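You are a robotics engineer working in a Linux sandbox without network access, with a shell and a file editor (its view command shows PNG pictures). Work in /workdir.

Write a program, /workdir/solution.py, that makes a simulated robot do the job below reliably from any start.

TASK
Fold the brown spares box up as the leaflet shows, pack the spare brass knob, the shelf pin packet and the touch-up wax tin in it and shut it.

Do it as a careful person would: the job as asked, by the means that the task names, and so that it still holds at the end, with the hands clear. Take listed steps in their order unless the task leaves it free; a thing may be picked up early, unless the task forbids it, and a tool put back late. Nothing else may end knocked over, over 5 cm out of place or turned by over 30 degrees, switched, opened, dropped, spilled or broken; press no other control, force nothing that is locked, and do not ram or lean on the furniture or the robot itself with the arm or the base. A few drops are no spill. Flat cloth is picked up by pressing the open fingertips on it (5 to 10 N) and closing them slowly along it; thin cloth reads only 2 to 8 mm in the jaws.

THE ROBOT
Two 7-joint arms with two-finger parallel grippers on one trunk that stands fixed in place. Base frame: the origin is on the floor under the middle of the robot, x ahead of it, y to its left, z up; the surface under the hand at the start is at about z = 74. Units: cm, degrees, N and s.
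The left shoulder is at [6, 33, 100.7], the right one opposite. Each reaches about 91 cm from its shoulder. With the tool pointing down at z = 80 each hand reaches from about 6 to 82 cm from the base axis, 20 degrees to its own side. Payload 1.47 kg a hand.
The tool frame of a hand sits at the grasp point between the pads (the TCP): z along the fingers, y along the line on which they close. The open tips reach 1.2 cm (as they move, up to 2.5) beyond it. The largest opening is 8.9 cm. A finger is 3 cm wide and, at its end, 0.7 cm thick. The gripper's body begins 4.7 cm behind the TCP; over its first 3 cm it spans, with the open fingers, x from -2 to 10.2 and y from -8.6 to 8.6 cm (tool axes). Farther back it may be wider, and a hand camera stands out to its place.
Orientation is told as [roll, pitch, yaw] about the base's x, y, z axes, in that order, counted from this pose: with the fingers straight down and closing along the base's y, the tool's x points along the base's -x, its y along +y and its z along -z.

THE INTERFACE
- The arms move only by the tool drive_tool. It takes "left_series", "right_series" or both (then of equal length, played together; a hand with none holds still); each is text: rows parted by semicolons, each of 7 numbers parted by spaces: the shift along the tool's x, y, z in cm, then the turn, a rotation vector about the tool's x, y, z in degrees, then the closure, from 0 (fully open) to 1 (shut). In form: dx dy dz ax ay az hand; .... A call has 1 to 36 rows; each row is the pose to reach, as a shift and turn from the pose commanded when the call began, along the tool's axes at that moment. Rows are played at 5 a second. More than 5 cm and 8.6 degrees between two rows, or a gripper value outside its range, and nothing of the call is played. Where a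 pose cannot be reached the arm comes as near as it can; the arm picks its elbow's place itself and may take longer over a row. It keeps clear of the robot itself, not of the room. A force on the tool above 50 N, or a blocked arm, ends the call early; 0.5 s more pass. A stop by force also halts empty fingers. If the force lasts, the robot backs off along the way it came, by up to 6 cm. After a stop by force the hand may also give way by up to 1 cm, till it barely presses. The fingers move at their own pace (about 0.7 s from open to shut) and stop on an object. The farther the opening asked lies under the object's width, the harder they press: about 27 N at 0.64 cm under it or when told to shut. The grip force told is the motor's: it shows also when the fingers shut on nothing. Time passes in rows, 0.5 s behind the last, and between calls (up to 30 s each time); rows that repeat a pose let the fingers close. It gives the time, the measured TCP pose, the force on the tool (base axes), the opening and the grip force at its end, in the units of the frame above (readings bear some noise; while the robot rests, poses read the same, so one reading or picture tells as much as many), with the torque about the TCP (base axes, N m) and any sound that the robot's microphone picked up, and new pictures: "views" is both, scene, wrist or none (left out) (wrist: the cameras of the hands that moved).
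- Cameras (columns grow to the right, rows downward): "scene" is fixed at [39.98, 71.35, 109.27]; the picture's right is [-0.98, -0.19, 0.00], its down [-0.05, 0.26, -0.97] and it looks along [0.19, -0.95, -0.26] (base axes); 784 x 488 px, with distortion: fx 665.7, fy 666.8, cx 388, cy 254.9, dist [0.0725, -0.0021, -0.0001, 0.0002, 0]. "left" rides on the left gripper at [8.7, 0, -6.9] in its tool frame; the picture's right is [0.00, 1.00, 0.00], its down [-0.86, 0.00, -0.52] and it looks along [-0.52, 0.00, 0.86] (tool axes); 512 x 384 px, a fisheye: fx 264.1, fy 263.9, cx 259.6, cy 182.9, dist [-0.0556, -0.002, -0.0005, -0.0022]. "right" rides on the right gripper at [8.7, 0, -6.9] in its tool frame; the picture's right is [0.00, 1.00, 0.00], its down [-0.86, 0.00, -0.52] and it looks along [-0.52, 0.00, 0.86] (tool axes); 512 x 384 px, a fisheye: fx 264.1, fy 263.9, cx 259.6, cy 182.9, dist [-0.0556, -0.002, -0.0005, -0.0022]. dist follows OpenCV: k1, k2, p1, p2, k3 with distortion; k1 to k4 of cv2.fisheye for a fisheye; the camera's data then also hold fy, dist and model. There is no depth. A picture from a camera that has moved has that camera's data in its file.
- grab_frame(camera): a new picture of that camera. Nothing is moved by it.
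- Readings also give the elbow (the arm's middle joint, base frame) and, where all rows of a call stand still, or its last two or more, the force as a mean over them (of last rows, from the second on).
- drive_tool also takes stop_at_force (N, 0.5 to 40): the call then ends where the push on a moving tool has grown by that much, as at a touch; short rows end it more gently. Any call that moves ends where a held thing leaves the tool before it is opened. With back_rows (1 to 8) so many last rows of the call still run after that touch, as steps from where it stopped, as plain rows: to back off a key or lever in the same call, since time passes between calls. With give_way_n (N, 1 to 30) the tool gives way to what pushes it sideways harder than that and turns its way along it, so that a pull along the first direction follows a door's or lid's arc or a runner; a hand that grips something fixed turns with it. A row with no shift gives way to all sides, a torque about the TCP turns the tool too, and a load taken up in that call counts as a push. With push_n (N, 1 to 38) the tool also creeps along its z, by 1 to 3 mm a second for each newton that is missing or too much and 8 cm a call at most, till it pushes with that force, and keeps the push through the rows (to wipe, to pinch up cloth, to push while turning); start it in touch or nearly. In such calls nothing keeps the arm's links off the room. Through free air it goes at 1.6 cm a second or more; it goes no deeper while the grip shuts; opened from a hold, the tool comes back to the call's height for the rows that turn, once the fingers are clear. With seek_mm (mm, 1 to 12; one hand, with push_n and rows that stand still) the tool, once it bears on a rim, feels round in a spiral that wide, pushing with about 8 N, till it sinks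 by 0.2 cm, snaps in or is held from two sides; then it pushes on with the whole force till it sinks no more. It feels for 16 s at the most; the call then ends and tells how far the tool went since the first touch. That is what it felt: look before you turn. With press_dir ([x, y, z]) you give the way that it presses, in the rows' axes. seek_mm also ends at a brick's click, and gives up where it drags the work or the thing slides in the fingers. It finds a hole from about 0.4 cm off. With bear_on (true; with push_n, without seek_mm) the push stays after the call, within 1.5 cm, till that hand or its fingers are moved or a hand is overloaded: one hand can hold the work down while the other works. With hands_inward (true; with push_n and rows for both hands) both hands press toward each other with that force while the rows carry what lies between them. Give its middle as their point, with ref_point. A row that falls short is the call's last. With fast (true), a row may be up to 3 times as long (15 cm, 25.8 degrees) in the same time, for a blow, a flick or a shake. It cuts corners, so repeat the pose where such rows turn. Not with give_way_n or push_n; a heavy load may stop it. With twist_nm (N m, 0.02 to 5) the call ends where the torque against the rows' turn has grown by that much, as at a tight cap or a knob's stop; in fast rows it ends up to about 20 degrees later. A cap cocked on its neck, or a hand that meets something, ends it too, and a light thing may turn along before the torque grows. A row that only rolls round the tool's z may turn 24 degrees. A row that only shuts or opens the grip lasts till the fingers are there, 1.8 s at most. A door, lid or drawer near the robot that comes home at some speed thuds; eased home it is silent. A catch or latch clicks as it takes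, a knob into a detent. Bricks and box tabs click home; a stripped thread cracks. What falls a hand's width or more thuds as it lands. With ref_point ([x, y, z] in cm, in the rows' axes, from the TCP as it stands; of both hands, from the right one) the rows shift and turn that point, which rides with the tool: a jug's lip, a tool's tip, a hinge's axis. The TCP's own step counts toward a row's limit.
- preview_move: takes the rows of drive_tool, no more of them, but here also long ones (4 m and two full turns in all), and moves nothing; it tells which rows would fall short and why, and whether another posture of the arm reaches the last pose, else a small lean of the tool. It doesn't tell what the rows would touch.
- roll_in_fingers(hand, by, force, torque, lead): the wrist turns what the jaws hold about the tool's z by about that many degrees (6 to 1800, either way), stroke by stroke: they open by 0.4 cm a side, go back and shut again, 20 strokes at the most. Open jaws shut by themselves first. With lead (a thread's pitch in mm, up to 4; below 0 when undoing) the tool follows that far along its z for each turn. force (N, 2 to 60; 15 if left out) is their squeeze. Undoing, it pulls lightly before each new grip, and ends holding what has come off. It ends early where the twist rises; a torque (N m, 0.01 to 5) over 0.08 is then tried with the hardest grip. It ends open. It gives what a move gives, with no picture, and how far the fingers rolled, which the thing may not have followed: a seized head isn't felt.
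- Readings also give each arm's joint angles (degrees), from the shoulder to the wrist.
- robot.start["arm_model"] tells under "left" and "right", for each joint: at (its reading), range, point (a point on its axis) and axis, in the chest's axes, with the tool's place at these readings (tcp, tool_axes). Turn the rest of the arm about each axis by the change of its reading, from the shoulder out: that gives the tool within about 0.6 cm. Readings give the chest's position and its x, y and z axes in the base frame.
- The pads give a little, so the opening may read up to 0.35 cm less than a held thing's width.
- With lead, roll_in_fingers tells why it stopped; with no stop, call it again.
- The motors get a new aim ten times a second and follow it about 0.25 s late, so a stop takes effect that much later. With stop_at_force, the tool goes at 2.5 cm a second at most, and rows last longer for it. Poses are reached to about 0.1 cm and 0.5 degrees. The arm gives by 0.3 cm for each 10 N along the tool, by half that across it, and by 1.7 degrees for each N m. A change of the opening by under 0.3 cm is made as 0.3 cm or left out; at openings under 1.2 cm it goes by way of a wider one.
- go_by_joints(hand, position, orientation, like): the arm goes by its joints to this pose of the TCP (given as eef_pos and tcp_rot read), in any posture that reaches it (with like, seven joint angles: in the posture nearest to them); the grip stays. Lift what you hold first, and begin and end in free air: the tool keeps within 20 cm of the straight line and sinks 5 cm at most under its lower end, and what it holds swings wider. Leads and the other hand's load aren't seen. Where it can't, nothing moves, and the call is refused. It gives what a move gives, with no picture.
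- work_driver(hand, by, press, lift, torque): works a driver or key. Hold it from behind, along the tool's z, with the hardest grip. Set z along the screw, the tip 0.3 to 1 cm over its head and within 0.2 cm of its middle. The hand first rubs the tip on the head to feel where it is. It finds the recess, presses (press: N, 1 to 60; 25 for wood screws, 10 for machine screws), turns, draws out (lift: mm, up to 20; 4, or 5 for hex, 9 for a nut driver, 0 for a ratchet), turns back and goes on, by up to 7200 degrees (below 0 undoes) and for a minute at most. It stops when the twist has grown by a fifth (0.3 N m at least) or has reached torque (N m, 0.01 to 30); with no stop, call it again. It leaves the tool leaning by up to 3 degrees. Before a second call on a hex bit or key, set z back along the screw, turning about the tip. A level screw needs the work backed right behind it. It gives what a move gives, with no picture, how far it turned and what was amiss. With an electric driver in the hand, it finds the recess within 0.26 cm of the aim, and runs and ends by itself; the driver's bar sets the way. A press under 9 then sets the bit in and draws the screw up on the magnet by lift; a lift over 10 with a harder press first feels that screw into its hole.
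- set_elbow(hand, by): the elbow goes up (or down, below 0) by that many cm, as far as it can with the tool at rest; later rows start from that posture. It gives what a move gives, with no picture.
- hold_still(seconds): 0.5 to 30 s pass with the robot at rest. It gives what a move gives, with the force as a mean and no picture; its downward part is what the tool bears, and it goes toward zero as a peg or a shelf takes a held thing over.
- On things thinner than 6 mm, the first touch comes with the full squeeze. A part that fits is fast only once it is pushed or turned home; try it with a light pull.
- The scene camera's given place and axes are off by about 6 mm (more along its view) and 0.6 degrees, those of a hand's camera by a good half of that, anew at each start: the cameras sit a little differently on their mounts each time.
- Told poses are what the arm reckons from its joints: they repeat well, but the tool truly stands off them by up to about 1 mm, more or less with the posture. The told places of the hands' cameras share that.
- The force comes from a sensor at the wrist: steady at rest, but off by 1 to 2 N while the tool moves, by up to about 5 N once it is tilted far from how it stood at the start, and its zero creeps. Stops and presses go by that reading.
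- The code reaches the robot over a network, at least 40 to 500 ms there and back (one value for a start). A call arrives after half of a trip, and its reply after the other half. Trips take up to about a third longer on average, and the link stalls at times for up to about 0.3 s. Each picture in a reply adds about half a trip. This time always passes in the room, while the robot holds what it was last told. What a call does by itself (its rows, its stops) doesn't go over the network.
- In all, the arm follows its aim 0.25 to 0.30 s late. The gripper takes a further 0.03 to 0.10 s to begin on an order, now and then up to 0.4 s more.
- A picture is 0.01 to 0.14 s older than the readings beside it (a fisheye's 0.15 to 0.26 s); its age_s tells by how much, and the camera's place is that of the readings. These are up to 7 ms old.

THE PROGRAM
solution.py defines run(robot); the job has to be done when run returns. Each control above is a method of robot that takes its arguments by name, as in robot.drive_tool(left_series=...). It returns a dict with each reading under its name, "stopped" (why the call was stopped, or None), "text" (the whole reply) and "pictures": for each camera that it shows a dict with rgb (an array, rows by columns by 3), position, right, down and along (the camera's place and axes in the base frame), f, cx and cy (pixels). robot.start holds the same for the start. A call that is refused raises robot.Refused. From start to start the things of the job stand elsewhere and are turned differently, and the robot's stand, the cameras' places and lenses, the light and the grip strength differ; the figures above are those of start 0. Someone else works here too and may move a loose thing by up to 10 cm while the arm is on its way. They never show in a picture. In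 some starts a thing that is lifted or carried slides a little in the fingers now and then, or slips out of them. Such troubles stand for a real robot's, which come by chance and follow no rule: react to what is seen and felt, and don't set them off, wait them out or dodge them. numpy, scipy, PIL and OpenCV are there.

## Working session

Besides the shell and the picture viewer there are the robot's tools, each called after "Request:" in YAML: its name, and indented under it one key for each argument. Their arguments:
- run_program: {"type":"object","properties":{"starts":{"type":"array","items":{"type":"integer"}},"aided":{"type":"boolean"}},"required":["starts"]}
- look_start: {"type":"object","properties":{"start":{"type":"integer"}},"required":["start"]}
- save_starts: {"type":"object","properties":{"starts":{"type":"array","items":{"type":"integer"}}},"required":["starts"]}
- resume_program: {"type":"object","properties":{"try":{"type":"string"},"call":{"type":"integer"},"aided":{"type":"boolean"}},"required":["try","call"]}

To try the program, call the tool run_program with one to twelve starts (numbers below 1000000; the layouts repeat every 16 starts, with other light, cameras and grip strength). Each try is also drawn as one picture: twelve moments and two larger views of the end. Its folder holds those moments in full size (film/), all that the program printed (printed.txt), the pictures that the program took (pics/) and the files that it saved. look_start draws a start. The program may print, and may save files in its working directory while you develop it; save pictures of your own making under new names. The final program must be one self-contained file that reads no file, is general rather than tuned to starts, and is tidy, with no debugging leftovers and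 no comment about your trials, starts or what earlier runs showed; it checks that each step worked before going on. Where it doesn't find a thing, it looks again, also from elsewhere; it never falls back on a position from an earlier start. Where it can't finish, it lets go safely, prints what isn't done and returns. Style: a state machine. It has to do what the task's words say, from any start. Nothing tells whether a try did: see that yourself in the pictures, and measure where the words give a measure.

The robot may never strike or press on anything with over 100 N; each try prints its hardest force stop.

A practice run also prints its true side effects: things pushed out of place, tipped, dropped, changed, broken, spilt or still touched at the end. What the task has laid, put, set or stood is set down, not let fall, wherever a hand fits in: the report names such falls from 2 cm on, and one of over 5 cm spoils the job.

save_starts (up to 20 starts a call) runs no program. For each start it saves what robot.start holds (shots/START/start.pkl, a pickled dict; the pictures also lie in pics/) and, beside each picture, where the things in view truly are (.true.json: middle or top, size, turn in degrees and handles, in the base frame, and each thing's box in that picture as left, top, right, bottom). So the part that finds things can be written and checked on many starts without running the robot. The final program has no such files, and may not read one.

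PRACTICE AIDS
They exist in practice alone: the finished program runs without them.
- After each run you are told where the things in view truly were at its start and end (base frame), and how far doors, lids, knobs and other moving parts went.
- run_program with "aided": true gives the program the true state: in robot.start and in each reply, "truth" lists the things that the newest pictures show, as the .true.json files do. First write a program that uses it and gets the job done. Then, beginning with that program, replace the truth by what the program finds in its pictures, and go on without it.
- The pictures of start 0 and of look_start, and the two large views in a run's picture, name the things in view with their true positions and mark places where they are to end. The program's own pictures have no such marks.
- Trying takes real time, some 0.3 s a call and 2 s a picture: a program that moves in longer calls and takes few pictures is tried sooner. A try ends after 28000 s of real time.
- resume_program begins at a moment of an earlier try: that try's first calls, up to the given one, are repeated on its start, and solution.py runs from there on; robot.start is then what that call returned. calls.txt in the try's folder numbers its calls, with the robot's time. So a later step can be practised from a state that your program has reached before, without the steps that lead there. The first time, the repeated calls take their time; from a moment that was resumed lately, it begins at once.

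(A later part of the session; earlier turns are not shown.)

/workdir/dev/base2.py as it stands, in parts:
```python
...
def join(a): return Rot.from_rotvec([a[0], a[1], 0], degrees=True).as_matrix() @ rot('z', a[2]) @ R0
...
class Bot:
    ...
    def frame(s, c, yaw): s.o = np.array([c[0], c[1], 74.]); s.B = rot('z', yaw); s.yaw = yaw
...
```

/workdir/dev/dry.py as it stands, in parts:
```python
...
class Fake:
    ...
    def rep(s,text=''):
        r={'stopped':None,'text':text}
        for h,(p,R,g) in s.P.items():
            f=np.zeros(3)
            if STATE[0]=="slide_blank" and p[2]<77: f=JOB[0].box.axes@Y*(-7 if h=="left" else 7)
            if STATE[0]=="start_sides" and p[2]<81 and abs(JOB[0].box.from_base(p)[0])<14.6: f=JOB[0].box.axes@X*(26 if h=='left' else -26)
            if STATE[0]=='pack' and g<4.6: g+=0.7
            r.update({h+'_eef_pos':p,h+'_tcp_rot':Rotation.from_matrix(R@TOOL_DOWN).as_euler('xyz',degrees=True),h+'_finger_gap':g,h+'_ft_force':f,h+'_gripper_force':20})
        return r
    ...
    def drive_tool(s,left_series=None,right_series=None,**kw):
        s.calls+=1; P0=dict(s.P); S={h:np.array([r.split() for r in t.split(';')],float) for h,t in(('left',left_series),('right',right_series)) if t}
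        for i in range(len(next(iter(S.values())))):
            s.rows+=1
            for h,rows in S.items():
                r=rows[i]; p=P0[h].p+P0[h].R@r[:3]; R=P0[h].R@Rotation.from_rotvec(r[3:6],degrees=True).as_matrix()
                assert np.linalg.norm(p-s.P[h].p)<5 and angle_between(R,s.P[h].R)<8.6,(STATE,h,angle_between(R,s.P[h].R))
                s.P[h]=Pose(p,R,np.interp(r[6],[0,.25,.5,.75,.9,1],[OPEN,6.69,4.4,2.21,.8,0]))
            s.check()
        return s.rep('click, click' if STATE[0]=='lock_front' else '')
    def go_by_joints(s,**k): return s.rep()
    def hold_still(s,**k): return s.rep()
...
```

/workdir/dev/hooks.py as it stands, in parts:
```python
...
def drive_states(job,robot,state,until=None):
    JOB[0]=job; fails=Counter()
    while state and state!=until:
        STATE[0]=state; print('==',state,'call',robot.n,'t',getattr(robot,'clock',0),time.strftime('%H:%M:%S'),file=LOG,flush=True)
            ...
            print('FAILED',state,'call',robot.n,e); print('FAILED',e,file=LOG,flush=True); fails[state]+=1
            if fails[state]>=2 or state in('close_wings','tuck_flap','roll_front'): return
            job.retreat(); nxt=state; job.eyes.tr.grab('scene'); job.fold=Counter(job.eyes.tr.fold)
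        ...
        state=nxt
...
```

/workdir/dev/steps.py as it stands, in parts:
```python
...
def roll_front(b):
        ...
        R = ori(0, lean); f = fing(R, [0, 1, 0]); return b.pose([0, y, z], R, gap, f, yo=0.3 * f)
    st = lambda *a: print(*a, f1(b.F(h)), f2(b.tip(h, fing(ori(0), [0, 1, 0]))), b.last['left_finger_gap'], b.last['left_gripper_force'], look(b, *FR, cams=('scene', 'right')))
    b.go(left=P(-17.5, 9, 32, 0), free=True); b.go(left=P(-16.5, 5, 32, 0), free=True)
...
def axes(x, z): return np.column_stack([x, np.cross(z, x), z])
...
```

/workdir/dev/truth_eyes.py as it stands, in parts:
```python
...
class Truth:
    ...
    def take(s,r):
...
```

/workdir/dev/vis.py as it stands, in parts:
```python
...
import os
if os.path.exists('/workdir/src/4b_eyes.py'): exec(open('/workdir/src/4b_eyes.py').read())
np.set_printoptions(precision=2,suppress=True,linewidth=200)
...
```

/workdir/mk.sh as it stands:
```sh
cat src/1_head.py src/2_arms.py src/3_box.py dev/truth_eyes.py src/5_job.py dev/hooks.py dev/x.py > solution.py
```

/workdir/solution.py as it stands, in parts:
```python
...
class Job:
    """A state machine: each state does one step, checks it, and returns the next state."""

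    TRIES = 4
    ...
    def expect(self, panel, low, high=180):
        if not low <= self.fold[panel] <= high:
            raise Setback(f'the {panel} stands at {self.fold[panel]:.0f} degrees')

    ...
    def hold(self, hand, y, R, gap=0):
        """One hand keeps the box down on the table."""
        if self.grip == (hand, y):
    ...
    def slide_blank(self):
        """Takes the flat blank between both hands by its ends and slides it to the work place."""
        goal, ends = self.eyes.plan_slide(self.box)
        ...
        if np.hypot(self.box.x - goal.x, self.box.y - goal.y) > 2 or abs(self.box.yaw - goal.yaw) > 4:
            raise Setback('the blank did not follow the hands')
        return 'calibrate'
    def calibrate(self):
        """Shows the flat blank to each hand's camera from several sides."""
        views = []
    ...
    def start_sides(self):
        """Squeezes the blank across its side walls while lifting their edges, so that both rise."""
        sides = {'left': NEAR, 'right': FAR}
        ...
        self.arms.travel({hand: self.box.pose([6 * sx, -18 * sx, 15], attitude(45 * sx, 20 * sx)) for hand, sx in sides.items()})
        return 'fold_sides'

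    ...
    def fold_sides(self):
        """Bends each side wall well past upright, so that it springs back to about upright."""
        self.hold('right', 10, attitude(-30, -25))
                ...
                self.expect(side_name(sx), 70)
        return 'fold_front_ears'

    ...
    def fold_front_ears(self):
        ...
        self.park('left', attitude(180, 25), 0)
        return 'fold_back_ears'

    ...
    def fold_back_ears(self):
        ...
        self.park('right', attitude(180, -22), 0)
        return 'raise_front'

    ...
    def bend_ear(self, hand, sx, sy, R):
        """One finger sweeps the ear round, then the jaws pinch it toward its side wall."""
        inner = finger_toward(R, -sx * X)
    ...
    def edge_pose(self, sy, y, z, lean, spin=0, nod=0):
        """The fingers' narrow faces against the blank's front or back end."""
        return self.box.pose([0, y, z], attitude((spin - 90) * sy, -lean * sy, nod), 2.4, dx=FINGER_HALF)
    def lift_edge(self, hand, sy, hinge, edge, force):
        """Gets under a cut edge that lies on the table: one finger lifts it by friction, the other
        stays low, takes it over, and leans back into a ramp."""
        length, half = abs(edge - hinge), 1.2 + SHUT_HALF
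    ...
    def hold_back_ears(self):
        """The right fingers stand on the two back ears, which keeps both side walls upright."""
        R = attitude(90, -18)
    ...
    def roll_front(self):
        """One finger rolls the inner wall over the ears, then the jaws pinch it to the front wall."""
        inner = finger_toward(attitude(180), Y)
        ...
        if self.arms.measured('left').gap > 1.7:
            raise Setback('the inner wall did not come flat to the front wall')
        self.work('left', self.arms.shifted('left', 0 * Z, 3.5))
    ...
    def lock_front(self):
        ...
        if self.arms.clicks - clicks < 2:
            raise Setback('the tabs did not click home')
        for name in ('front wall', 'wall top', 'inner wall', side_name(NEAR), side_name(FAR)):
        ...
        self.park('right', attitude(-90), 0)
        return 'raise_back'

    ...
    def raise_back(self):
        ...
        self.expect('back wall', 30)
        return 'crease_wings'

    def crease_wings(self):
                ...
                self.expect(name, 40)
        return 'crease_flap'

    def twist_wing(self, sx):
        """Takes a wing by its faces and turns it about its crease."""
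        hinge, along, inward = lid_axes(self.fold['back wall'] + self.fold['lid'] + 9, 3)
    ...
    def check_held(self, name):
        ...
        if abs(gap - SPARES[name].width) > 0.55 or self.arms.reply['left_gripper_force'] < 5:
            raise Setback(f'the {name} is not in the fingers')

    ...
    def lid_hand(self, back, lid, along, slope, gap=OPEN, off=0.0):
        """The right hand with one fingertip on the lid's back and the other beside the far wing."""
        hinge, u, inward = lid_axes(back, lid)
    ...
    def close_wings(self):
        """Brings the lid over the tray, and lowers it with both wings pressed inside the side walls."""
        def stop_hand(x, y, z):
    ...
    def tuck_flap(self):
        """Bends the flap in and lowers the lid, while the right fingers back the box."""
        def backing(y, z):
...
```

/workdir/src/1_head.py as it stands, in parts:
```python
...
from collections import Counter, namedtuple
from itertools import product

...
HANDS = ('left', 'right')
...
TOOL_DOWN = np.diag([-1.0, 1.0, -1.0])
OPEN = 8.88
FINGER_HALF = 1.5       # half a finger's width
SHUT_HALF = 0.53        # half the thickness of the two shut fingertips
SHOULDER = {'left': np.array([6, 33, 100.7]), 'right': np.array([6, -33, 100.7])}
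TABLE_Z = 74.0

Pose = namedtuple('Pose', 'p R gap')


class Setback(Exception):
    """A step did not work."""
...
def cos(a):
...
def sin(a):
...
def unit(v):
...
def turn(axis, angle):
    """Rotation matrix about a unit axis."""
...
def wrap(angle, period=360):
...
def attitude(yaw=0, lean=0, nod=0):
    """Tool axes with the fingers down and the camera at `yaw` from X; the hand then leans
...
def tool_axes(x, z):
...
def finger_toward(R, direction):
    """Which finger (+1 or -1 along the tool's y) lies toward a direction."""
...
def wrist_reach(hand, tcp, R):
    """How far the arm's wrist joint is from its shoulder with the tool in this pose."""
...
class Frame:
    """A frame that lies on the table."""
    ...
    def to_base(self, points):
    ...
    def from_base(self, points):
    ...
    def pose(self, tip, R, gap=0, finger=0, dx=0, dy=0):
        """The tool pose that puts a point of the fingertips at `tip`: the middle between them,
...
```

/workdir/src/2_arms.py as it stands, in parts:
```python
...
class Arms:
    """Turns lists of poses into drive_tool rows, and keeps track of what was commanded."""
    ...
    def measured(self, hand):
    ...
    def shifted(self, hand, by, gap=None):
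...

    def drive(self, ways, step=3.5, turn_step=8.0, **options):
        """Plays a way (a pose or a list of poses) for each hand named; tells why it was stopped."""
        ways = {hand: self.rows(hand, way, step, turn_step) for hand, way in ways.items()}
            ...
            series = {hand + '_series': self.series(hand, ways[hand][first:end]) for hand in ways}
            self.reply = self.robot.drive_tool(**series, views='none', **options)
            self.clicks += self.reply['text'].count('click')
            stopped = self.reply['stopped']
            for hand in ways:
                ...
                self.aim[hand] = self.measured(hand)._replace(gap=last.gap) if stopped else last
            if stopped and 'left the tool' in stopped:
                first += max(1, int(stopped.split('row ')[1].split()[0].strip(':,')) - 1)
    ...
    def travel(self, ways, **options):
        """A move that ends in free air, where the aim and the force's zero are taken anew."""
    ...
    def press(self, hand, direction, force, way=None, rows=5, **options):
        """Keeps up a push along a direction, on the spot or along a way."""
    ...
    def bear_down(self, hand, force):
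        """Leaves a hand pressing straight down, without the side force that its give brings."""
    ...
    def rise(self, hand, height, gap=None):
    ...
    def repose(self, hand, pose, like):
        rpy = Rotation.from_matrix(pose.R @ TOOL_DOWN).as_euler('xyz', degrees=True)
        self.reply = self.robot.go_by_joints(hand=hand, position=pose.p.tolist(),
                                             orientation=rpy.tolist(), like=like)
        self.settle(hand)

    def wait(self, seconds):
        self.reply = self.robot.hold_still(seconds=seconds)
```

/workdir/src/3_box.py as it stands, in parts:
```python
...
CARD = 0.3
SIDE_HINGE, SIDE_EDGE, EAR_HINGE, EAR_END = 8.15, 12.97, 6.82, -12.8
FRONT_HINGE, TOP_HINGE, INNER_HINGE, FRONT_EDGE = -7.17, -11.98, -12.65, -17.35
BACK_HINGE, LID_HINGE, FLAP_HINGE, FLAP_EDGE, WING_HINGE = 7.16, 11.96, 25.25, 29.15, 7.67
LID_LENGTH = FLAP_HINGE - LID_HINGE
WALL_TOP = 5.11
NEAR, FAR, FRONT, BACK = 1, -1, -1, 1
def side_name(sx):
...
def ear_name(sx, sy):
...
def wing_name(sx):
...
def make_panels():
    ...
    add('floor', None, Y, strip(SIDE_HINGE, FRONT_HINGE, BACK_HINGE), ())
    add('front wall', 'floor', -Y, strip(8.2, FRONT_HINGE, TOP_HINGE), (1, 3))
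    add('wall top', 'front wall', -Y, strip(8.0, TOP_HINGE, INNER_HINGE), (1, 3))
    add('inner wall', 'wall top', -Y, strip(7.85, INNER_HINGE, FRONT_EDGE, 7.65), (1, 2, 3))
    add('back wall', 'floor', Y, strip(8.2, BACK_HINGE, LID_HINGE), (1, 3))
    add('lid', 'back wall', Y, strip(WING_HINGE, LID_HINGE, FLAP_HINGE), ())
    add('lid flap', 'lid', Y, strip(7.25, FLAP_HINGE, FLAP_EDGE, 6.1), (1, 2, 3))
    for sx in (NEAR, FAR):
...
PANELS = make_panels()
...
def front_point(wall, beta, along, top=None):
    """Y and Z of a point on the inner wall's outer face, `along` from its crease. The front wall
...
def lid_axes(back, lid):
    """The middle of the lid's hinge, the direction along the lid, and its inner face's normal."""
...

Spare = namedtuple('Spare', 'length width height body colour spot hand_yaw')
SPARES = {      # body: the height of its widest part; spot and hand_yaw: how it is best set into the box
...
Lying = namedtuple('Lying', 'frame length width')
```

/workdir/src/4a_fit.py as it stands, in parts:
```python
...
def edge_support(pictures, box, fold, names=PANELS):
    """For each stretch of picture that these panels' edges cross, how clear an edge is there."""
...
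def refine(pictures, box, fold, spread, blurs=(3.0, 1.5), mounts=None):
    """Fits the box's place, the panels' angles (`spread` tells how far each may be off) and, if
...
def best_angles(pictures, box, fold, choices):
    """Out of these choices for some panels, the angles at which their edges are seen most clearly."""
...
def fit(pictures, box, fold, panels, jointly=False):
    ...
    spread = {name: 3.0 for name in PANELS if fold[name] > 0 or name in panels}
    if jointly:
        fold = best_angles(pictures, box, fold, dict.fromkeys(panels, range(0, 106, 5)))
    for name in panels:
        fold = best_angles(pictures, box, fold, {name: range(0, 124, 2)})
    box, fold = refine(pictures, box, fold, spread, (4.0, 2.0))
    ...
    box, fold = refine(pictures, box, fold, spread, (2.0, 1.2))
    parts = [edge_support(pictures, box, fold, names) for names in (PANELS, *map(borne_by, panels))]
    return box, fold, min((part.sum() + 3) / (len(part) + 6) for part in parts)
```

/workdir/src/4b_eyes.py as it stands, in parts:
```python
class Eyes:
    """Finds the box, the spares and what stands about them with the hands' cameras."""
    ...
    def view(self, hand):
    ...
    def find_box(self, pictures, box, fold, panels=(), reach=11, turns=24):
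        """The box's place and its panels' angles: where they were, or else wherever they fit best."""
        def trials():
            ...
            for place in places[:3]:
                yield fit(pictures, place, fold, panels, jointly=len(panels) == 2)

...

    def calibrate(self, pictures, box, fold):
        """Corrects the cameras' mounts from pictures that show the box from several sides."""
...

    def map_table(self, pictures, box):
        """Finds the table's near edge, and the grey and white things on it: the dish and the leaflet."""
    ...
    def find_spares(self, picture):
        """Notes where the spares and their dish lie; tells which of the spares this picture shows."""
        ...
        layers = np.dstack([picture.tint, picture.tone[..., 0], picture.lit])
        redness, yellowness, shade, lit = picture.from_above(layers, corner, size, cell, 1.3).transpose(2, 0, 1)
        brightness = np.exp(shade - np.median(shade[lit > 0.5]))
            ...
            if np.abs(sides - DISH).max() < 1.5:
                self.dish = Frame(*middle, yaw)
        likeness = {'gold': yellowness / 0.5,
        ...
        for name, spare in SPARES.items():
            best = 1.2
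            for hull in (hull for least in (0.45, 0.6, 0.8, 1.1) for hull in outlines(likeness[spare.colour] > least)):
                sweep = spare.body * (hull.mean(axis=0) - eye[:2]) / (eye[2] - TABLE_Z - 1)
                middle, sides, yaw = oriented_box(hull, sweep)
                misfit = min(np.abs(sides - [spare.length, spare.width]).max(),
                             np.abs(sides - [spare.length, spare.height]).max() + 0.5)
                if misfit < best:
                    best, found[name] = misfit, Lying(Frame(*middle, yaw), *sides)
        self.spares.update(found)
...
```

View /workdir/v/a.png

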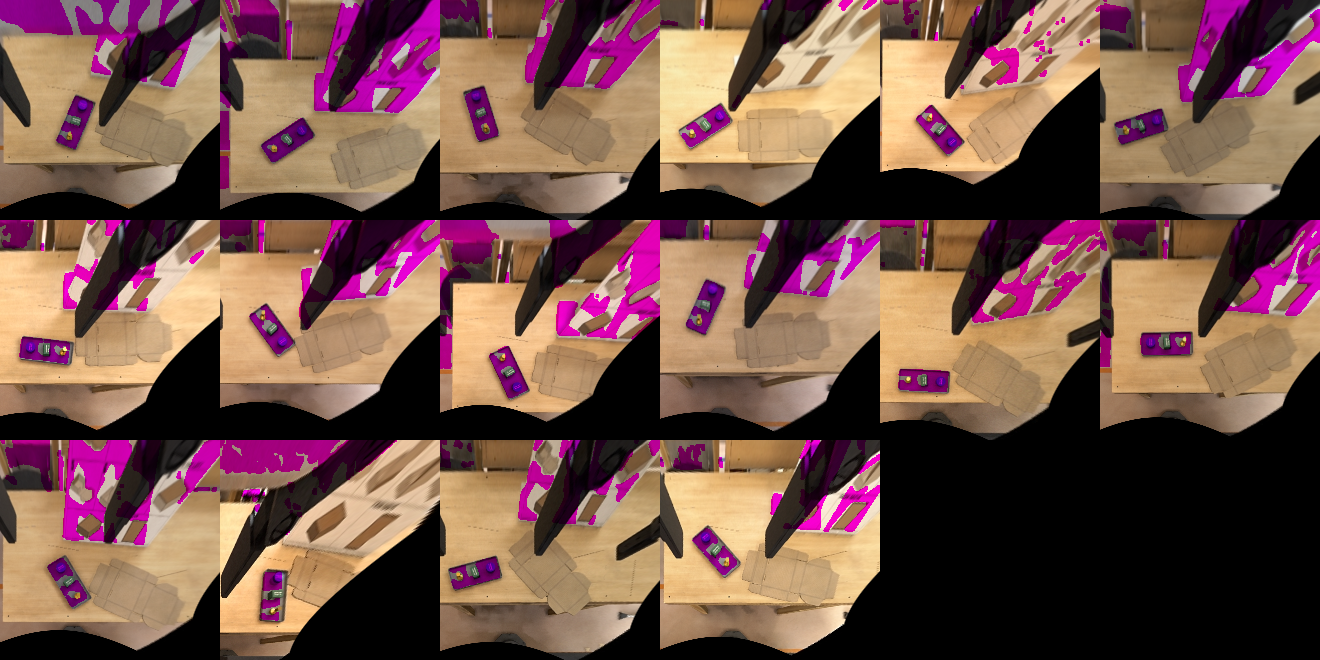

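```bash
cd /workdir && cp src/5_job.py dev/5_job_v1.py && python - <<'E'
s=open('src/4b_eyes.py').read()
s=s.replace("corner, size, cell, 1.3)","corner, size, cell, 1.6)")
s=s.replace("""            best = 1.2
""","""            best = 1.4
""")
s=s.replace("""                misfit = min(np.abs(sides - [spare.length, spare.width]).max(),
                             np.abs(sides - [spare.length, spare.height]).max() + 0.5)
""","""                misfit = np.abs(sides - [spare.length, spare.width]).max()
""")
s=s.replace("Lying(Frame(*middle, yaw), *sides)","Frame(*middle, yaw)")
s=s.replace("sweep = spare.body * (hull","sweep = (hull")
open('src/4b_eyes.py','w').write(s)
s=open('src/3_box.py').read()
a=s.index("Spare = namedtuple")
s=s[:a]+'''Spare = namedtuple('Spare', 'length width height colour spot hand_yaw')
SPARES = {      # spot and hand_yaw: where in the box it goes, and how the hand is turned there
    'spare brass knob': Spare(3.0, 3.0, 2.8, 'gold', (0.2, -2.7), 90),
    'shelf pin packet': Spare(5.0, 3.4, 1.8, 'green', (3.6, 1.4), 180),
    'touch-up wax tin': Spare(4.5, 4.5, 1.9, 'blue', (-3.6, 1.0), 180),
}
DISH, DISH_FLOOR = (25.0, 11.0), 0.4


def footprint(frame, length, width, hollow=False):
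    """Points that fill a rectangle, or a circle if its sides are equal, or that line its rim."""
    x, y = (a.ravel() for a in np.meshgrid(*(np.linspace(-side / 2, side / 2, int(4 * side)) for side in (length, width))))
    depth = length / 2 - np.hypot(x, y) if length == width else np.minimum(length / 2 - abs(x), width / 2 - abs(y))
    return frame.to_base(np.column_stack([x, y, 0 * x])[(depth >= 0) & (depth < (0.5 if hollow else np.inf))])


def clearance(points, frame, xs, ys):
    """How far the nearest point stays out of a rectangle in a frame; below 0 if one lies in it."""
    x, y, _ = frame.from_base(points).T
    return np.min(np.max([xs[0] - x, x - xs[1], ys[0] - y, y - ys[1]], axis=0), initial=99)
'''
open('src/3_box.py','w').write(s)

s=open('src/2_arms.py').read()
s=s.replace("""    def drive(self, ways, step=3.5, turn_step=8.0, **options):
        \"\"\"Plays a way (a pose or a list of poses) for each hand named; tells why it was stopped.\"\"\"""","""    def take(self, reply):
        self.reply = reply
        self.clicks += reply['text'].count('click')

    def drive(self, ways, step=3.5, turn_step=8.0, carrying=False, **options):
        \"\"\"Plays a way (a pose or a list of poses) for each hand named; tells why it was stopped.
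        Card that slides off a finger stops a call like a lost load, and then the way goes on.\"\"\"""")
s=s.replace("""            self.reply = self.robot.drive_tool(**series, views='none', **options)
            self.clicks += self.reply['text'].count('click')
""","""            self.take(self.robot.drive_tool(**series, views='none', **options))
""")
s=s.replace("if stopped and 'left the tool' in stopped:","if stopped and 'left the tool' in stopped and not carrying:")
s=s.replace("""        self.reply = self.robot.go_by_joints(hand=hand, position=pose.p.tolist(),
                                             orientation=rpy.tolist(), like=like)
""","""        self.take(self.robot.go_by_joints(hand=hand, position=pose.p.tolist(), orientation=rpy.tolist(), like=like))
""")
s=s.replace("self.reply = self.robot.hold_still(seconds=seconds)","self.take(self.robot.hold_still(seconds=seconds))")
open('src/2_arms.py','w').write(s)
E
cat > src/5_job.py <<'E'

# ---------------------------------------------------------------- the job

SIDES = [side_name(sx) for sx in (NEAR, FAR)]
WINGS = [wing_name(sx) for sx in (NEAR, FAR)]


class Job:
    """A state machine: each state does one step, checks it, and returns the next state.
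    After a setback the hands let go, the box is looked at anew, and the step is tried again."""

    TRIES = 5
    FALL_BACK = {'lock_front': 'seat_tabs', 'tuck_flap': 'close_wings'}
    POSTURE = [-10, 35, 35, 110, -10, 50, -140]     # elbow over the arm, clear of the joints' ends
    REACH = 62

    def __init__(self, robot):
        self.robot = robot
        self.arms = Arms(robot)
        self.eyes = Eyes(robot)
        self.box = self.work_place = None
        self.fold = Counter()       # each panel's angle
        self.unseen = []            # panels that were bent since the last look
        self.grip = None            # the hand that holds the box down, and where
        self.calibrated = False
        self.packed = []
        self.grasps = {name: [] for name in SPARES}

    def run(self):
        state, setbacks = 'survey', Counter()
        while state:
            self.log('==', state)
            try:
                state = getattr(self, state)()
            except (Setback, self.robot.Refused) as setback:
                self.log('FAILED', state, setback)
                setbacks[state] += 1
                self.retreat()
                if setbacks[state] >= self.TRIES:
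                    print(f'Gave up at the step "{state}": {setback}.', self.undone())
                    return
                state = self.FALL_BACK.get(state, state)
        print('The box is folded, packed and shut.')

    def undone(self):
        left = ['fold the box'] * (self.fold['lid flap'] < 30 or self.unseen == ['lid flap'])
        left += [f'pack the {name}' for name in SPARES if name not in self.packed] + ['shut the lid']
        return f'Not done: {", ".join(left)}.'

    def retreat(self):
        """Lets go of the card, takes both hands up and aside, and looks at the box from there."""
        arms = self.arms
        for hand in sorted(HANDS, key=lambda hand: bool(self.grip) and hand == self.grip[0]):
            p, R, gap = arms.aim[hand] = arms.measured(hand)
            with suppress(Setback, self.robot.Refused):
                if arms.tip(hand)[2] < TABLE_Z + 22:
                    gap = min(OPEN, gap + 1.5)
                    arms.travel({hand: [Pose(p, R, gap), Pose(p - 5 * R[:, 2], R, gap)]}, step=1.2)
                    arms.rise(hand, 14)
                if self.box:
                    self.park(hand, attitude(90, 20) if hand == 'left' else attitude(-90, -25), OPEN)
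        self.grip = None
        if self.box:
            with suppress(Setback):
                self.see()

    # ---- helpers

    def move(self, hand, way, **options):
        self.arms.travel({hand: way}, **options)

    def work(self, hand, way, **options):
        self.arms.work({hand: way}, **options)

    def push(self, hand, direction, force, way=None, **options):
        self.arms.press(hand, self.box.axes @ direction, force, way, **options)

    def tip(self, hand, finger=0, dx=0):
        return self.box.from_base(self.arms.tip(hand, finger, dx))

    def force(self, hand):
        return self.arms.force(hand) @ self.box.axes

    def will_bend(self, angles):
        """Notes at what angles panels should come to rest; the next look measures them."""
        self.fold, self.unseen = Counter({**self.fold, **angles}), list(angles)

    def see(self, *panels):
        """Finds the box anew, with the angles of these panels and of those that were bent."""
        pictures = [self.eyes.view(hand) for hand in HANDS]
        panels = [name for name in PANELS if name in panels or name in self.unseen]
        self.box, self.fold = self.eyes.find_box(pictures, self.box, self.fold, panels)
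        self.log('see', panels)
        self.unseen = []

    def expect(self, panel, low, high=180):
        if not low <= self.fold[panel] <= high:
            raise Setback(f'the {panel} stands at {self.fold[panel]:.0f} degrees')

    def hold(self, hand, y, R, gap=0):
        """One hand keeps the box down on the table."""
        if self.grip == (hand, y):
            return
        self.let_go()
        tilt = np.hypot(R[2, 0], R[2, 1])
        self.move(hand, self.box.pose([0, y, 12], R, gap))
        self.move(hand, self.box.pose([0, y, CARD + 0.5 + tilt * (FINGER_HALF if gap else SHUT_HALF)], R, gap), step=2)
        self.arms.bear_down(hand, 25)
        self.grip = (hand, y)

    def let_go(self):
        if self.grip:
            hand, self.grip = self.grip[0], None
            self.work(hand, self.arms.shifted(hand, 2 * Z), step=0.7)
            self.arms.rise(hand, 13)
            self.park(hand)

    def park(self, hand, R=None, gap=None):
        """Takes a hand up and out to its own end of the box."""
        aim = self.arms.aim[hand]
        spot = [0, -20, 15] if hand == 'left' else [0, 24, 26 if self.fold['back wall'] > 20 else 15]
        way = [self.box.pose(spot, self.box.axes.T @ aim.R, aim.gap)]
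        if R is not None:
            way.append(self.box.pose(spot, R, aim.gap if gap is None else gap))
        self.move(hand, way)

    # ---- finding the blank and bringing it within reach of both hands

    def survey(self):
        """Looks over the table, from other places too if the blank does not show."""
        for x, y, z in ((41, 22, 28), (48, 14, 34), (36, 28, 36)):
            for hand, sign in (('left', 1), ('right', -1)):
                self.move(hand, Pose(np.array([x, sign * y, TABLE_Z + z]), TOOL_DOWN, OPEN))
                self.arms.repose(hand, self.arms.aim[hand], self.POSTURE)
            pictures = [self.eyes.view(hand) for hand in HANDS]
            with suppress(Setback):
                self.box, _ = self.eyes.find_box(pictures, Frame(56, -10, 180), self.fold, reach=24, turns=70)
                break
        else:
            raise Setback('the blank was not found')
        self.eyes.map_table(pictures, self.box)
        self.eyes.find_spares(pictures[0])
        self.work_place = self.choose_work_place()
        self.log('plan', self.eyes.table_edge, self.work_place, self.eyes.dish, self.eyes.spares)
        return 'slide_blank'

    def choose_work_place(self):
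        """A place on the table that both arms reach well, with room for the hands around it."""
        edge = self.eyes.table_edge
        best_x = max(46, min(51, edge + 19))

        def place(x, y):
            return Frame(x, y, 180 + np.interp(x, [47, 56], [8, 0]) * np.interp(y, [-20, -6], [0, 1]))

        def cost(frame):
            room = min(clearance(self.eyes.obstacles, frame, (-half, half), ys)
                       for half, ys in ((5, (-23.5, 33)), (15, (-19.5, 26))))
            return 3 * max(0, -room) + abs(frame.x - best_x) - 0.3 * frame.y

        return min((place(x, y) for x in max(46, edge + 9) + np.arange(12) for y in range(-26, -5)), key=cost)

    def off_place(self):
        goal = self.work_place
        return np.hypot(self.box.x - goal.x, self.box.y - goal.y) + abs(self.box.yaw - goal.yaw) / 3

    def slide_blank(self):
        """Takes the flat blank between both hands by its ends and slides it to the work place."""
        def room(end):
            return min(2, clearance(self.eyes.obstacles, self.box, (end[0] - 0.6, end[0] + 0.6), (end[1] - 4, end[1])))

        front = max(((10.4, EAR_END), (0, FRONT_EDGE), (-10.4, EAR_END)), key=room)
        ends = {'left': (*front, FRONT), 'right': (np.clip(front[0], -4, 4), FLAP_EDGE, BACK)}
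        level = dict.fromkeys(HANDS, 0.08)

        def at(box, off, z=0.0):
            return {hand: box.pose([x, y + sy * off, level[hand] + z], attitude(-90 * sy), dx=FINGER_HALF)
                    for hand, (x, y, sy) in ends.items()}

        def squeeze():
            for hand in HANDS:
                level[hand] += np.clip(0.08 - self.tip(hand)[2], -0.1, 0.1) + (self.force(hand)[2] > 4) * 0.06
            self.log('slide', off, self.tip('left'), self.tip('right'), self.force('left'), self.force('right'))
            return (self.force('right')[1] - self.force('left')[1]) / 2

        self.arms.travel(at(self.box, 1, 10))
        self.see()
        self.arms.travel(at(self.box, 0.8, 0.8))
        self.arms.work(at(self.box, 0.8), step=0.3)
        off = -0.1
        for _ in range(6):
            self.arms.work(at(self.box, off), step=0.3)
            lack = 7 - squeeze()
            if lack < 1.5:
                break
            off -= min(0.25, lack / 24)
        if lack > 4:
            raise Setback('the blank is not between the hands')
        start = np.array([self.box.x, self.box.y, self.box.yaw])
        change = np.array([self.work_place.x, self.work_place.y, self.work_place.yaw]) - start
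        legs = int(np.ceil((np.hypot(*change[:2]) + 0.45 * abs(change[2])) / 6))
        for leg in range(legs):
            stations = [at(Frame(*start + t * change), off) for t in (leg + np.linspace(0, 1, 9)) / legs]
            self.arms.work({hand: [station[hand] for station in stations] for hand in HANDS})
            self.box = Frame(*start + (leg + 1) / legs * change)
            off -= np.clip((7 - squeeze()) / 24, -0.15, 0.15)
        self.arms.work(at(self.box, 0.8), step=0.3)
        self.arms.travel(at(self.box, 1, 16))
        self.see()
        if self.off_place() > 3:
            raise Setback('the blank did not follow the hands')
        return 'start_sides' if self.calibrated else 'calibrate'

    def calibrate(self):
        """Shows the flat blank to each hand's camera from several sides."""
        views = []
        for hand, sign in (('left', 1), ('right', -1)):
            for tip, yaw, lean in (([3, 2 - 4 * sign, 17], 180, 10), ([0, 2 - 3 * sign, 11], 90, 20), ([-1, 2, 12], 30, 0)):
                self.move(hand, self.box.pose(tip, attitude(sign * yaw, sign * lean), OPEN))
                views.append(self.eyes.view(hand))
            self.move(hand, self.box.pose([10 * sign, -16 * sign, 15], attitude(35 * sign, 20 * sign)))
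        self.box, self.calibrated = self.eyes.calibrate(views, self.box), True
        self.log('mounts', *self.eyes.mounts.values())
        return 'start_sides'

    # ---- leaflet step 2: the side walls

    def start_sides(self):
        """Gives both side walls a first bend, so that a finger can get behind them."""
        if self.off_place() > 4:
            return 'slide_blank'
        if min(self.fold[name] for name in SIDES) < 7:
            self.squeeze_sides()
        self.arms.travel({'left': self.box.pose([6, -18, 15], attitude(45, 20)),
                          'right': self.box.pose([-6, 18, 15], attitude(-45, -20))})
        self.see()
        for name in SIDES:
            self.expect(name, 7)
        return 'slide_blank' if self.off_place() > 4 else 'fold_sides'

    def squeeze_sides(self):
        """Squeezes the blank across its side walls while lifting their edges, so that both rise."""
        sides = {'left': NEAR, 'right': FAR}
        length = SIDE_EDGE - SIDE_HINGE
        trim = {hand: np.zeros(3) for hand in HANDS}
        level = dict.fromkeys(HANDS, SHUT_HALF * sin(25))

        def at(x, z):
            return {hand: self.box.pose([sx * (x + FINGER_HALF), 0, level[hand] + z] + trim[hand], attitude(0, 25 * sx))
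                    for hand, sx in sides.items()}

        def steer(angle):
            squeeze = (self.force('left')[0] - self.force('right')[0]) / 2
            lack = np.clip((np.interp(angle, [8, 18, 31], [26, 19, 12]) - squeeze) / 18, -0.6, 0.6)
            for hand, sx in sides.items():
                tip, up = self.tip(hand) - level[hand] * Z, self.force(hand)[2]
                trim[hand] += [-sx * lack, -0.7 * tip[1], 0.8 * (length * sin(angle) - tip[2])]
                if tip[2] < 0.05 and up > 3:
                    trim[hand][2] += (up - 3) / 30
            self.log('steer', angle, self.force('left'), self.force('right'), self.tip('left'), self.tip('right'))
            return squeeze

        self.arms.travel(at(SIDE_EDGE + 1, 9))
        self.see()
        self.arms.travel(at(SIDE_EDGE + 0.7, 0.8))
        self.arms.work(at(SIDE_EDGE + 0.7, -0.2), step=0.3)
        level.update({hand: max(0.15, self.tip(hand)[2]) for hand in HANDS})
        self.log('level', level['left'], level['right'])
        if max(level.values()) > 0.42:
            raise Setback('a finger came down on the blank')
        self.will_bend(dict.fromkeys(SIDES, 18))
        for _ in range(4):
            self.arms.work(at(SIDE_EDGE - 0.3, 0), step=0.3)
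            steer(0)
        for angle in (4, 8, 13, 18, 24, 31, 39):
            self.arms.work(at(SIDE_HINGE + length * cos(angle) - 0.3, length * sin(angle)), step=0.25)
            if steer(angle) < 3:
                break
        else:
            self.arms.wait(3)
        trim = {hand: np.zeros(3) for hand in HANDS}
        self.arms.work(at(SIDE_EDGE + 0.6, 2.2), step=0.35)
        self.arms.travel(at(SIDE_EDGE + 1, 13))

    def look_from_left(self, *panels):
        self.move('left', self.box.pose([0, -6, 13], attitude(90, 20), OPEN))
        self.see(*panels)

    def fold_sides(self):
        """Bends each side wall well past upright, so that it springs back to about upright."""
        self.hold('right', 10, attitude(-30, -25))
        self.look_from_left(*SIDES)
        for sx in (NEAR, FAR):
            if self.fold[side_name(sx)] < 70:
                self.bend_side(sx)
                self.look_from_left()
                self.expect(side_name(sx), 70)
        return 'fold_front_ears'

    def bend_side(self, sx):
        R = attitude(90, 20)
        finger, low = finger_toward(R, sx * X), FINGER_HALF * sin(20)

        def at(x, z):
            return self.box.pose([sx * x, -3, z + low], R, OPEN, finger)

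        def on_wall(a, bite=0.0):
            if a < 85:
                return at(SIDE_HINGE + length * cos(a) + 0.15 * sin(a) - bite, length * sin(a) - overlap(a))
            return at(SIDE_HINGE + 3.8 * cos(a) + 0.15 * sin(a), 0.15 + 3.8 * sin(a) - 0.15 * cos(a))

        def overlap(a):
            return np.interp(a, [30, 60], [min(1.4, length * sin(rest) - 0.1), 1.4])

        length, rest = SIDE_EDGE - SIDE_HINGE, min(self.fold[side_name(sx)], 45)
        self.will_bend({side_name(sx): 81})
        self.move('left', at(SIDE_EDGE + 0.6, 7))
        self.move('left', at(SIDE_EDGE + 0.6, length * sin(rest) - overlap(rest) + 0.3), step=2)
        self.work('left', [on_wall(rest), on_wall(rest, 0.35), on_wall(rest + 8, 0.35), on_wall(rest + 16, 0.2)], step=0.3)
        self.work('left', [on_wall(a) for a in np.linspace(rest + 24, 132, 12)], step=1)
        self.push('left', [-0.35 * sx, 0, -0.94], 10, rows=25)
        self.log('side', self.force('left'), self.tip('left', finger))
        self.move('left', [on_wall(a) for a in np.linspace(132, 65, 6)] + [at(11, 7)], step=1.5)

    # ---- leaflet step 3: the four ears

    def fold_front_ears(self):
        if self.grip is None:
            self.hold('right', 10, attitude(-30, -25))
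            self.look_from_left()
        self.fold_ears('left', FRONT, attitude(90, 20), self.look_from_left)
        self.park('left', attitude(180, 25), 0)
        return 'fold_back_ears'

    def look_from_right(self, *panels):
        self.move('right', self.box.pose([0, 9, 13], attitude(-90, -20), OPEN))
        self.see(*panels)

    def fold_back_ears(self):
        self.hold('left', -10, attitude(180, 25))
        self.look_from_right()
        self.fold_ears('right', BACK, attitude(-90, -20), self.look_from_right)
        self.park('right', attitude(180, -22), 0)
        return 'raise_front'

    def fold_ears(self, hand, sy, R, look):
        for sx in (NEAR, FAR):
            name = ear_name(sx, sy)
            if self.fold[name] < 76:
                self.will_bend({name: 87})
                self.bend_ear(hand, sx, sy, R)
                look()
                self.expect(name, 76, 110)

    def bend_ear(self, hand, sx, sy, R):
        """One finger sweeps the ear round, then the jaws pinch it toward its side wall."""
        inner = finger_toward(R, -sx * X)
        reach, most = (4.0, 148) if sy == FRONT else (3.7, 153)

        def at(x, y, z, gap, finger=inner):
            return self.box.pose([sx * x, sy * y, z], R, gap, finger)

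        def on_ear(a):
            x = SIDE_HINGE + 0.05 - reach * sin(a) + 0.15 * cos(a) + np.interp(a, [60, 90], [1.2, 0])
            outer = np.interp(a, [60, 105, 120], [14, 10.5, 8.4])
            return at(x, EAR_HINGE + reach * cos(a) + 0.15 * sin(a) + FINGER_HALF, 2, min(OPEN, outer - x))

        beside = EAR_HINGE + reach + FINGER_HALF
        self.move(hand, at(12, beside, 7.5, 2.5))
        self.move(hand, at(12, beside, 2, 2.5), step=2)
        self.work(hand, [on_ear(a) for a in [*np.linspace(0, 105, 9), *np.linspace(108, most, 9)]], step=1)
        self.arms.wait(5)
        y = EAR_HINGE + reach * cos(most) + FINGER_HALF + 0.1
        self.move(hand, [at(8.2, y, 2, 7.5, -inner), at(8.2, y, 4, 7.5, -inner), at(9.6, y, 7.5, OPEN, -inner)], step=1)

    # ---- leaflet steps 4 and 5: the front wall, rolled over the ears and locked

    def edge_pose(self, sy, y, z, lean, spin=0, nod=0):
        """The fingers' narrow faces against the blank's front or back end."""
        return self.box.pose([0, y, z], attitude((spin - 90) * sy, -lean * sy, nod), 2.4, dx=FINGER_HALF)

    def lift_edge(self, hand, sy, hinge, edge, height, force):
        """Gets under a cut edge that lies on the table: one finger lifts it by friction, the other
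        stays low, takes it over, and leans back into a ramp. A raised edge needs only the ramp."""
        length, half = abs(edge - hinge), 1.2 + SHUT_HALF

        def at(z, above, lean, spin, nod):
            out = np.sqrt(length ** 2 - (z + above * cos(lean)) ** 2) + half * abs(sin(spin)) - above * sin(lean)
            return self.edge_pose(sy, hinge + sy * out, level + z, lean, spin, nod)

        if height > 2.8:
            self.move(hand, [self.edge_pose(sy, edge + sy, z, 40) for z in (height + 6, 2.3)])
            return
        self.move(hand, self.edge_pose(sy, edge + sy, 10, 0, 5))
        self.move(hand, self.edge_pose(sy, edge + sy, 0.6, 0, 5))
        self.work(hand, self.edge_pose(sy, edge + sy, -0.2, 0, 5), step=0.3)
        level = self.tip(hand)[2]
        stations = [(0, 0, 0, 5, 0), (0.5, 0.4, 0, 5, 15), (0.5, 0.4, 0, -5, 15), (0.6, 0.8, 8, -5, 0), (2.1, 0.8, 38, 0, 0)]
        self.work(hand, [self.edge_pose(sy, edge + sy, level, 0, 5), at(*stations[0])], step=0.3)
        self.push(hand, -sy * Y, force)
        for first, last in zip(stations, stations[1:]):
            self.log('edge', self.force(hand), self.tip(hand, dx=FINGER_HALF))
            offset = (self.arms.aim[hand].p - at(*first).p) * [1, 1, 0]
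            if np.linalg.norm(offset) > 1.5:
                raise Setback('the fingers lost the edge')
            way = [at(*station) for station in np.linspace(first, last, 7)[1:]]
            self.push(hand, -sy * Y, force, [pose._replace(p=pose.p + offset) for pose in way])
        self.log('edge', self.force(hand), self.tip(hand, dx=FINGER_HALF), truth=1)

    def raise_front(self):
        def under(a):
            r = np.interp(a, [12, 15, 25, 45, 70, 90], [9.3, 8.9, 8.3, 8.2, 8.4, 8.6])
            return self.edge_pose(FRONT, FRONT_HINGE - r * cos(a) - 0.15 * sin(a), 0.15 + r * sin(a),
                                  np.interp(a, [12, 15], [40, 48]))

        def over(beta):
            return self.edge_pose(FRONT, *front_point(94, beta, 3.7), 42)

        def look():
            self.move('left', self.box.pose([0, -15, 14], attitude(90, 15), OPEN))
            self.see()

        self.hold('right', 2.5, attitude(180, -22))
        look()
        top = self.fold['wall top']
        height = front_point(self.fold['front wall'], top + self.fold['inner wall'], INNER_HINGE - FRONT_EDGE, top)[1]
        self.will_bend({'front wall': 52, 'wall top': 16})
        self.lift_edge('left', FRONT, FRONT_HINGE, FRONT_EDGE, height, 5)
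        self.work('left', [under(a) for a in [*np.linspace(14, 17, 3), *np.linspace(22, 88, 10)]], step=0.7, turn_step=4)
        self.work('left', [over(beta) for beta in (10, 22, 34, 45)], step=0.6)
        self.arms.wait(5)
        self.move('left', [over(15), under(80), under(65), self.edge_pose(FRONT, -16, 8, 35)], step=1.5)
        look()
        self.expect('front wall', 35)
        self.park('left', attitude(180, 32), 0)
        return 'roll_front'

    def hold_back_ears(self):
        """The right fingers stand on the two back ears, which keeps both side walls upright."""
        if self.grip == ('right', 6.9):
            return
        R = attitude(90, -18)
        self.let_go()
        self.park('right', R, OPEN)
        self.move('right', self.box.pose([0, 6.9, 11], R, OPEN))
        self.see()
        self.move('right', self.box.pose([0, 6.9, 6.2], R, OPEN))
        self.push('right', -Z, 6, rows=8)
        if self.tip('right')[2] < 3.3:
            raise Setback('the fingers missed the back ears')
        self.work('right', self.box.pose([0, 6.9, self.tip('right')[2] - 0.55], R, 7.9), step=0.2)
        self.push('right', -Z, 10, rows=8, bear_on=True)
        self.log('ears', self.force('right'), self.tip('right'))
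        self.grip = ('right', 6.9)
        self.fold = Counter({**self.fold, **dict.fromkeys(SIDES, 91)})

    def rolled(self):
        return self.fold['wall top'] + self.fold['inner wall']

    def roll_front(self):
        """One finger rolls the inner wall over the ears, then the jaws pinch it to the front wall."""
        inner = finger_toward(attitude(180), Y)

        def by_back(y, z, lean, gap):
            return self.box.pose([0, y, z], attitude(180, lean), gap, inner, dy=0.3 * inner)

        def by_pad(beta, along, lean):
            y, z = front_point(90, beta, along, 68)
            y, z = (y - 0.2, z - 0.15) if beta < 145 else (y, z - 0.3)
            gap = (y - FRONT_HINGE + 0.18) * cos(lean) + max(0, -sin(lean)) * (WALL_TOP - z)
            return self.box.pose([0, y, z], attitude(180, lean), 6 if beta < 110 else gap, inner)

        if self.rolled() > 150 and self.fold['front wall'] > 80:
            return 'seat_tabs'
        self.hold_back_ears()
        self.move('left', by_back(-17.5, 9, 32, 0))
        self.see('front wall', 'wall top')
        bent = self.rolled() - 6
        self.will_bend({'front wall': 85, 'wall top': 73, 'inner wall': 105})
        self.move('left', by_back(-16.5, 5, 32, 0))
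        way = [by_back(*front_point(wall, bent, 2.9), 32, 0) for wall in (35, 45, 55, 65)]
        way += [by_back(*front_point(wall, max(bent, beta), along), 32, 6.5) for wall, beta, along in ((82, 15, 3.5), (88, 30, 3.8))]
        self.work('left', way, step=0.8)
        self.work('left', [by_back(*front_point(wall, max(bent, beta), 4), lean, 6.5)
                           for wall, beta, lean in ((90, 55, 28), (90, 78, 22), (88, 100, 15))], step=0.4, turn_step=3)
        self.log('roll', self.force('left'), truth=1)
        self.work('left', [by_pad(*station) for station in ((105, 3.9, 12), (120, 3.85, 6), (135, 3.85, 0), (148, 3.85, -6),
                                                            (158, 3.85, -12))], step=0.3, turn_step=3)
        for station in ((167, 3.75, -12), (174, 3.6, -12), (180, 3.5, -12), (186, 3.4, -8)):
            self.work('left', [by_pad(*station)] * 2, step=0.3, turn_step=3)
            self.log('roll', station[0], self.force('left'), self.tip('left', inner), self.arms.measured('left').gap, self.arms.reply['left_gripper_force'])
        self.log('rolled', truth=1)
        if self.arms.measured('left').gap > 1.7:
            raise Setback('the inner wall did not come flat to the front wall')
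        self.fold['front wall'], self.unseen = 90, []
        return 'seat_tabs'

    def seat_tabs(self):
        """Pinches the double wall flat and strokes down it, which starts the tabs into their slots."""
        def astride(z, gap):
            return self.box.pose([0, (2 * FRONT_HINGE + TOP_HINGE - INNER_HINGE) / 2, z], attitude(180), gap)

        if self.grip is None:
            self.hold_back_ears()
            self.move('left', [astride(12, 4), astride(7, 4)])
            self.work('left', astride(1.9, 4), step=1.2)
        self.work('left', [astride(1.9, 1.4)] + [astride(1.9, 0.55)] * 4, turn_step=3)
        self.log('pinch', self.force('left'), self.tip('left'), self.arms.measured('left').gap, self.arms.reply['left_gripper_force'], truth=1)
        self.work('left', astride(1.1, 0.55), step=0.2)
        self.log('stroke', self.force('left'), self.tip('left'), self.arms.clicks, truth=1)
        self.work('left', [astride(1.3, 3)] * 2)
        self.arms.rise('left', WALL_TOP + 1.5)
        return 'lock_front'

    def lock_front(self):
        """Presses on the wall top till the inner wall's two tabs have clicked home."""
        self.move('left', [self.box.pose([0, -6.75, WALL_TOP + z], attitude(180)) for z in (1.5, 1.5, 1.5, 0.5)])
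        for force in (8, 16, 26):
            self.push('left', -Z, force, rows=8)
            self.log('lock', force, self.force('left'), self.tip('left'), self.arms.clicks)
            if self.arms.clicks >= 2 and force > 10:
                break
        self.arms.rise('left', 12)
        if self.arms.clicks < 2:
            raise Setback('the tabs did not click home')
        self.fold = Counter({**self.fold, **dict.fromkeys(['front wall', 'wall top', 'inner wall', *SIDES], 90)})
        self.let_go()
        self.park('right', attitude(-90, -20), OPEN)
        self.move('left', self.box.pose([0, -3, 13], attitude(90, 26), 7))
        self.see()
        return 'raise_back'

    # ---- leaflet steps 6 and 7: the back wall, the lid's wings and its flap

    def hold_tray(self):
        self.hold('left', -1, attitude(90, 26), 7)

    def look_at_lid(self, *panels):
        self.move('right', self.box.pose([0, 20, 24], attitude(-90, -15), OPEN))
        self.see(*panels)

    def raise_back(self):
        def under(a):
            r = np.interp(a, [6, 8, 13, 30, 60], [21.2, 20.5, 19.5, 17.5, 16])
            return self.edge_pose(BACK, BACK_HINGE + r * cos(a) + 0.15 * sin(a), 0.15 + r * sin(a),
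                                  np.interp(a, [6, 8], [40, 48]))

        self.hold_tray()
        if self.fold['back wall'] < 20:
            self.move('right', self.box.pose([0, 22, 14], attitude(-90), OPEN))
            self.see()
        hinge, along, _ = lid_axes(self.fold['back wall'], self.fold['lid'])
        self.will_bend({'back wall': 44})
        self.lift_edge('right', BACK, BACK_HINGE, FLAP_EDGE, (hinge + (FLAP_EDGE - LID_HINGE) * along)[2], 4)
        self.work('right', [under(a) for a in [*np.linspace(6.3, 8, 6), *np.linspace(11, 98, 22)]], step=1.2, turn_step=4)
        self.arms.wait(5)
        self.work('right', [under(a) for a in np.linspace(98, 50, 8)], step=2)
        self.move('right', [self.edge_pose(BACK, 25, 13, 48), self.edge_pose(BACK, 27, 24, 40)])
        self.look_at_lid('lid')
        self.expect('back wall', 30)
        return 'crease_wings'

    def crease_wings(self):
        self.hold_tray()
        for sx in (FAR, NEAR):
            name = wing_name(sx)
            if self.fold[name] < 36:
                self.will_bend({name: 53})
                self.twist_wing(sx)
                self.look_at_lid()
                self.expect(name, 36)
        return 'crease_flap'

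    def twist_wing(self, sx):
        """Takes a wing by its faces and turns it about its crease."""
        hinge, along, inward = lid_axes(self.fold['back wall'] + self.fold['lid'] + 9, 3)

        def at(a, gap, back=0.0, slant=17):
            out = cos(a) * sx * X + sin(a) * inward
            R = tool_axes(sx * (sin(slant) * along - cos(slant) * out), -(cos(slant) * along + sin(slant) * out))
            return self.box.pose(hinge + sx * WING_HINGE * X + (9.4 + back) * along + 2.4 * out, R)._replace(gap=gap)

        self.move('right', [at(0, OPEN, 9, 0), at(0, OPEN, 3)])
        self.move('right', at(0, OPEN))
        self.work('right', [at(0, gap) for gap in (7, 5, 3, 1.5, 0, 0)] + [at(a, 0) for a in np.linspace(5, 105, 21)])
        self.move('right', [at(a, 0) for a in np.linspace(98, 55, 7)] + [at(55, 3)] * 2 + [at(55, 3, 4), at(40, 3, 10, 0)])

    def crease_flap(self):
        """Takes the lid's flap by its faces and turns it about its crease."""
        rest = self.fold['back wall'] + self.fold['lid'] + 2

        def at(wall, a, gap, back=0.0):
            hinge, along, inward = lid_axes(wall, 3)
            out = cos(a) * along + sin(a) * inward
            R = tool_axes(sin(15) * out - cos(15) * X, -cos(15) * out - sin(15) * X)
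            return self.box.pose(hinge + LID_LENGTH * along + (1.2 + back) * out, R)._replace(gap=gap)

        self.hold_tray()
        self.will_bend({'lid flap': 48})
        self.move('right', at(rest + 7, 0, OPEN, 5))
        self.move('right', at(rest, 0, OPEN))
        self.work('right', [at(rest, 0, gap) for gap in (7, 5, 3, 1.5, 0, 0)]
                  + [at(rest - 0.1 * a, a, 0) for a in np.linspace(5, 98, 21)])
        self.move('right', [at(rest, a, 0) for a in np.linspace(92, 55, 7)] + [at(rest, 55, 3)] * 2 + [at(rest, 55, 3, 7)])
        self.look_at_lid()
        self.expect('lid flap', 30)
        self.park('right', attitude(-90, -25), OPEN)
        self.let_go()
        return 'pack'

    # ---- packing

    def pack(self):
        """Packs the next spare; one that leaves the fingers no room has to wait for its neighbour."""
        waiting = [name for name in SPARES if name not in self.packed]
        if not waiting:
            self.arms.rise('left', 11)
            self.park('left', attitude(45, 28), 0)
            return 'close_wings'
        name = next((name for name in waiting if name not in self.eyes.spares
                     or self.plan_grasp(name, self.eyes.spares[name]).room > 0), waiting[0])
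        self.look_for(name)
        if not self.is_packed(name):
            grasp = self.pick(name)
            try:
                self.see()
                self.set_down(name, grasp, in_box=not grasp.nod)
            except Setback:
                if self.holding():
                    self.set_down(name, grasp, in_box=False)
                raise
            self.look_for(name)
        if self.is_packed(name):
            self.packed.append(name)
        elif len(self.grasps[name]) > 4:
            raise Setback(f'the {name} is not in the box')
        return 'pack'

    def is_packed(self, name):
        """In its spot, which is clear of the flap and the wings; after many tries, anywhere in the box."""
        place = self.box.from_base(self.eyes.spares[name].origin)[:2]
        inside = np.all(np.abs(place) < [SIDE_HINGE, EAR_HINGE]) and len(self.grasps[name]) > 3
        return inside or np.linalg.norm(place - SPARES[name].spot) < 1.3

    def plan_grasp(self, name, place):
        """How the hand is best turned to take a spare: with room for the fingers, and straight
        down where the arm reaches that far."""
        spare = SPARES[name]
        around = [footprint(frame, *SPARES[other][:2]) for other, frame in self.eyes.spares.items() if other != name]
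        around += [footprint(self.eyes.dish, *DISH, hollow=True)] if self.eyes.dish else []
        around = np.vstack(around + [footprint(self.box, 2 * SIDE_HINGE + 0.5, 2 * BACK_HINGE + 0.5, hollow=True)])
        away = np.degrees(np.arctan2(*(place.origin - SHOULDER['left'])[1::-1]))
        if spare.width < spare.length:
            ways = [(place.yaw + 90 * k, spare[1 - k % 2]) for k in range(4)]
        else:
            ways = [(heading, spare.width) for heading in range(0, 360, 10)]
        choices = []
        for (heading, width), nod in product(ways, (0, 12, 24, 36, 45)):
            R, half = turn(Z, heading) @ attitude(0, 0, -nod), width / 2 + 2
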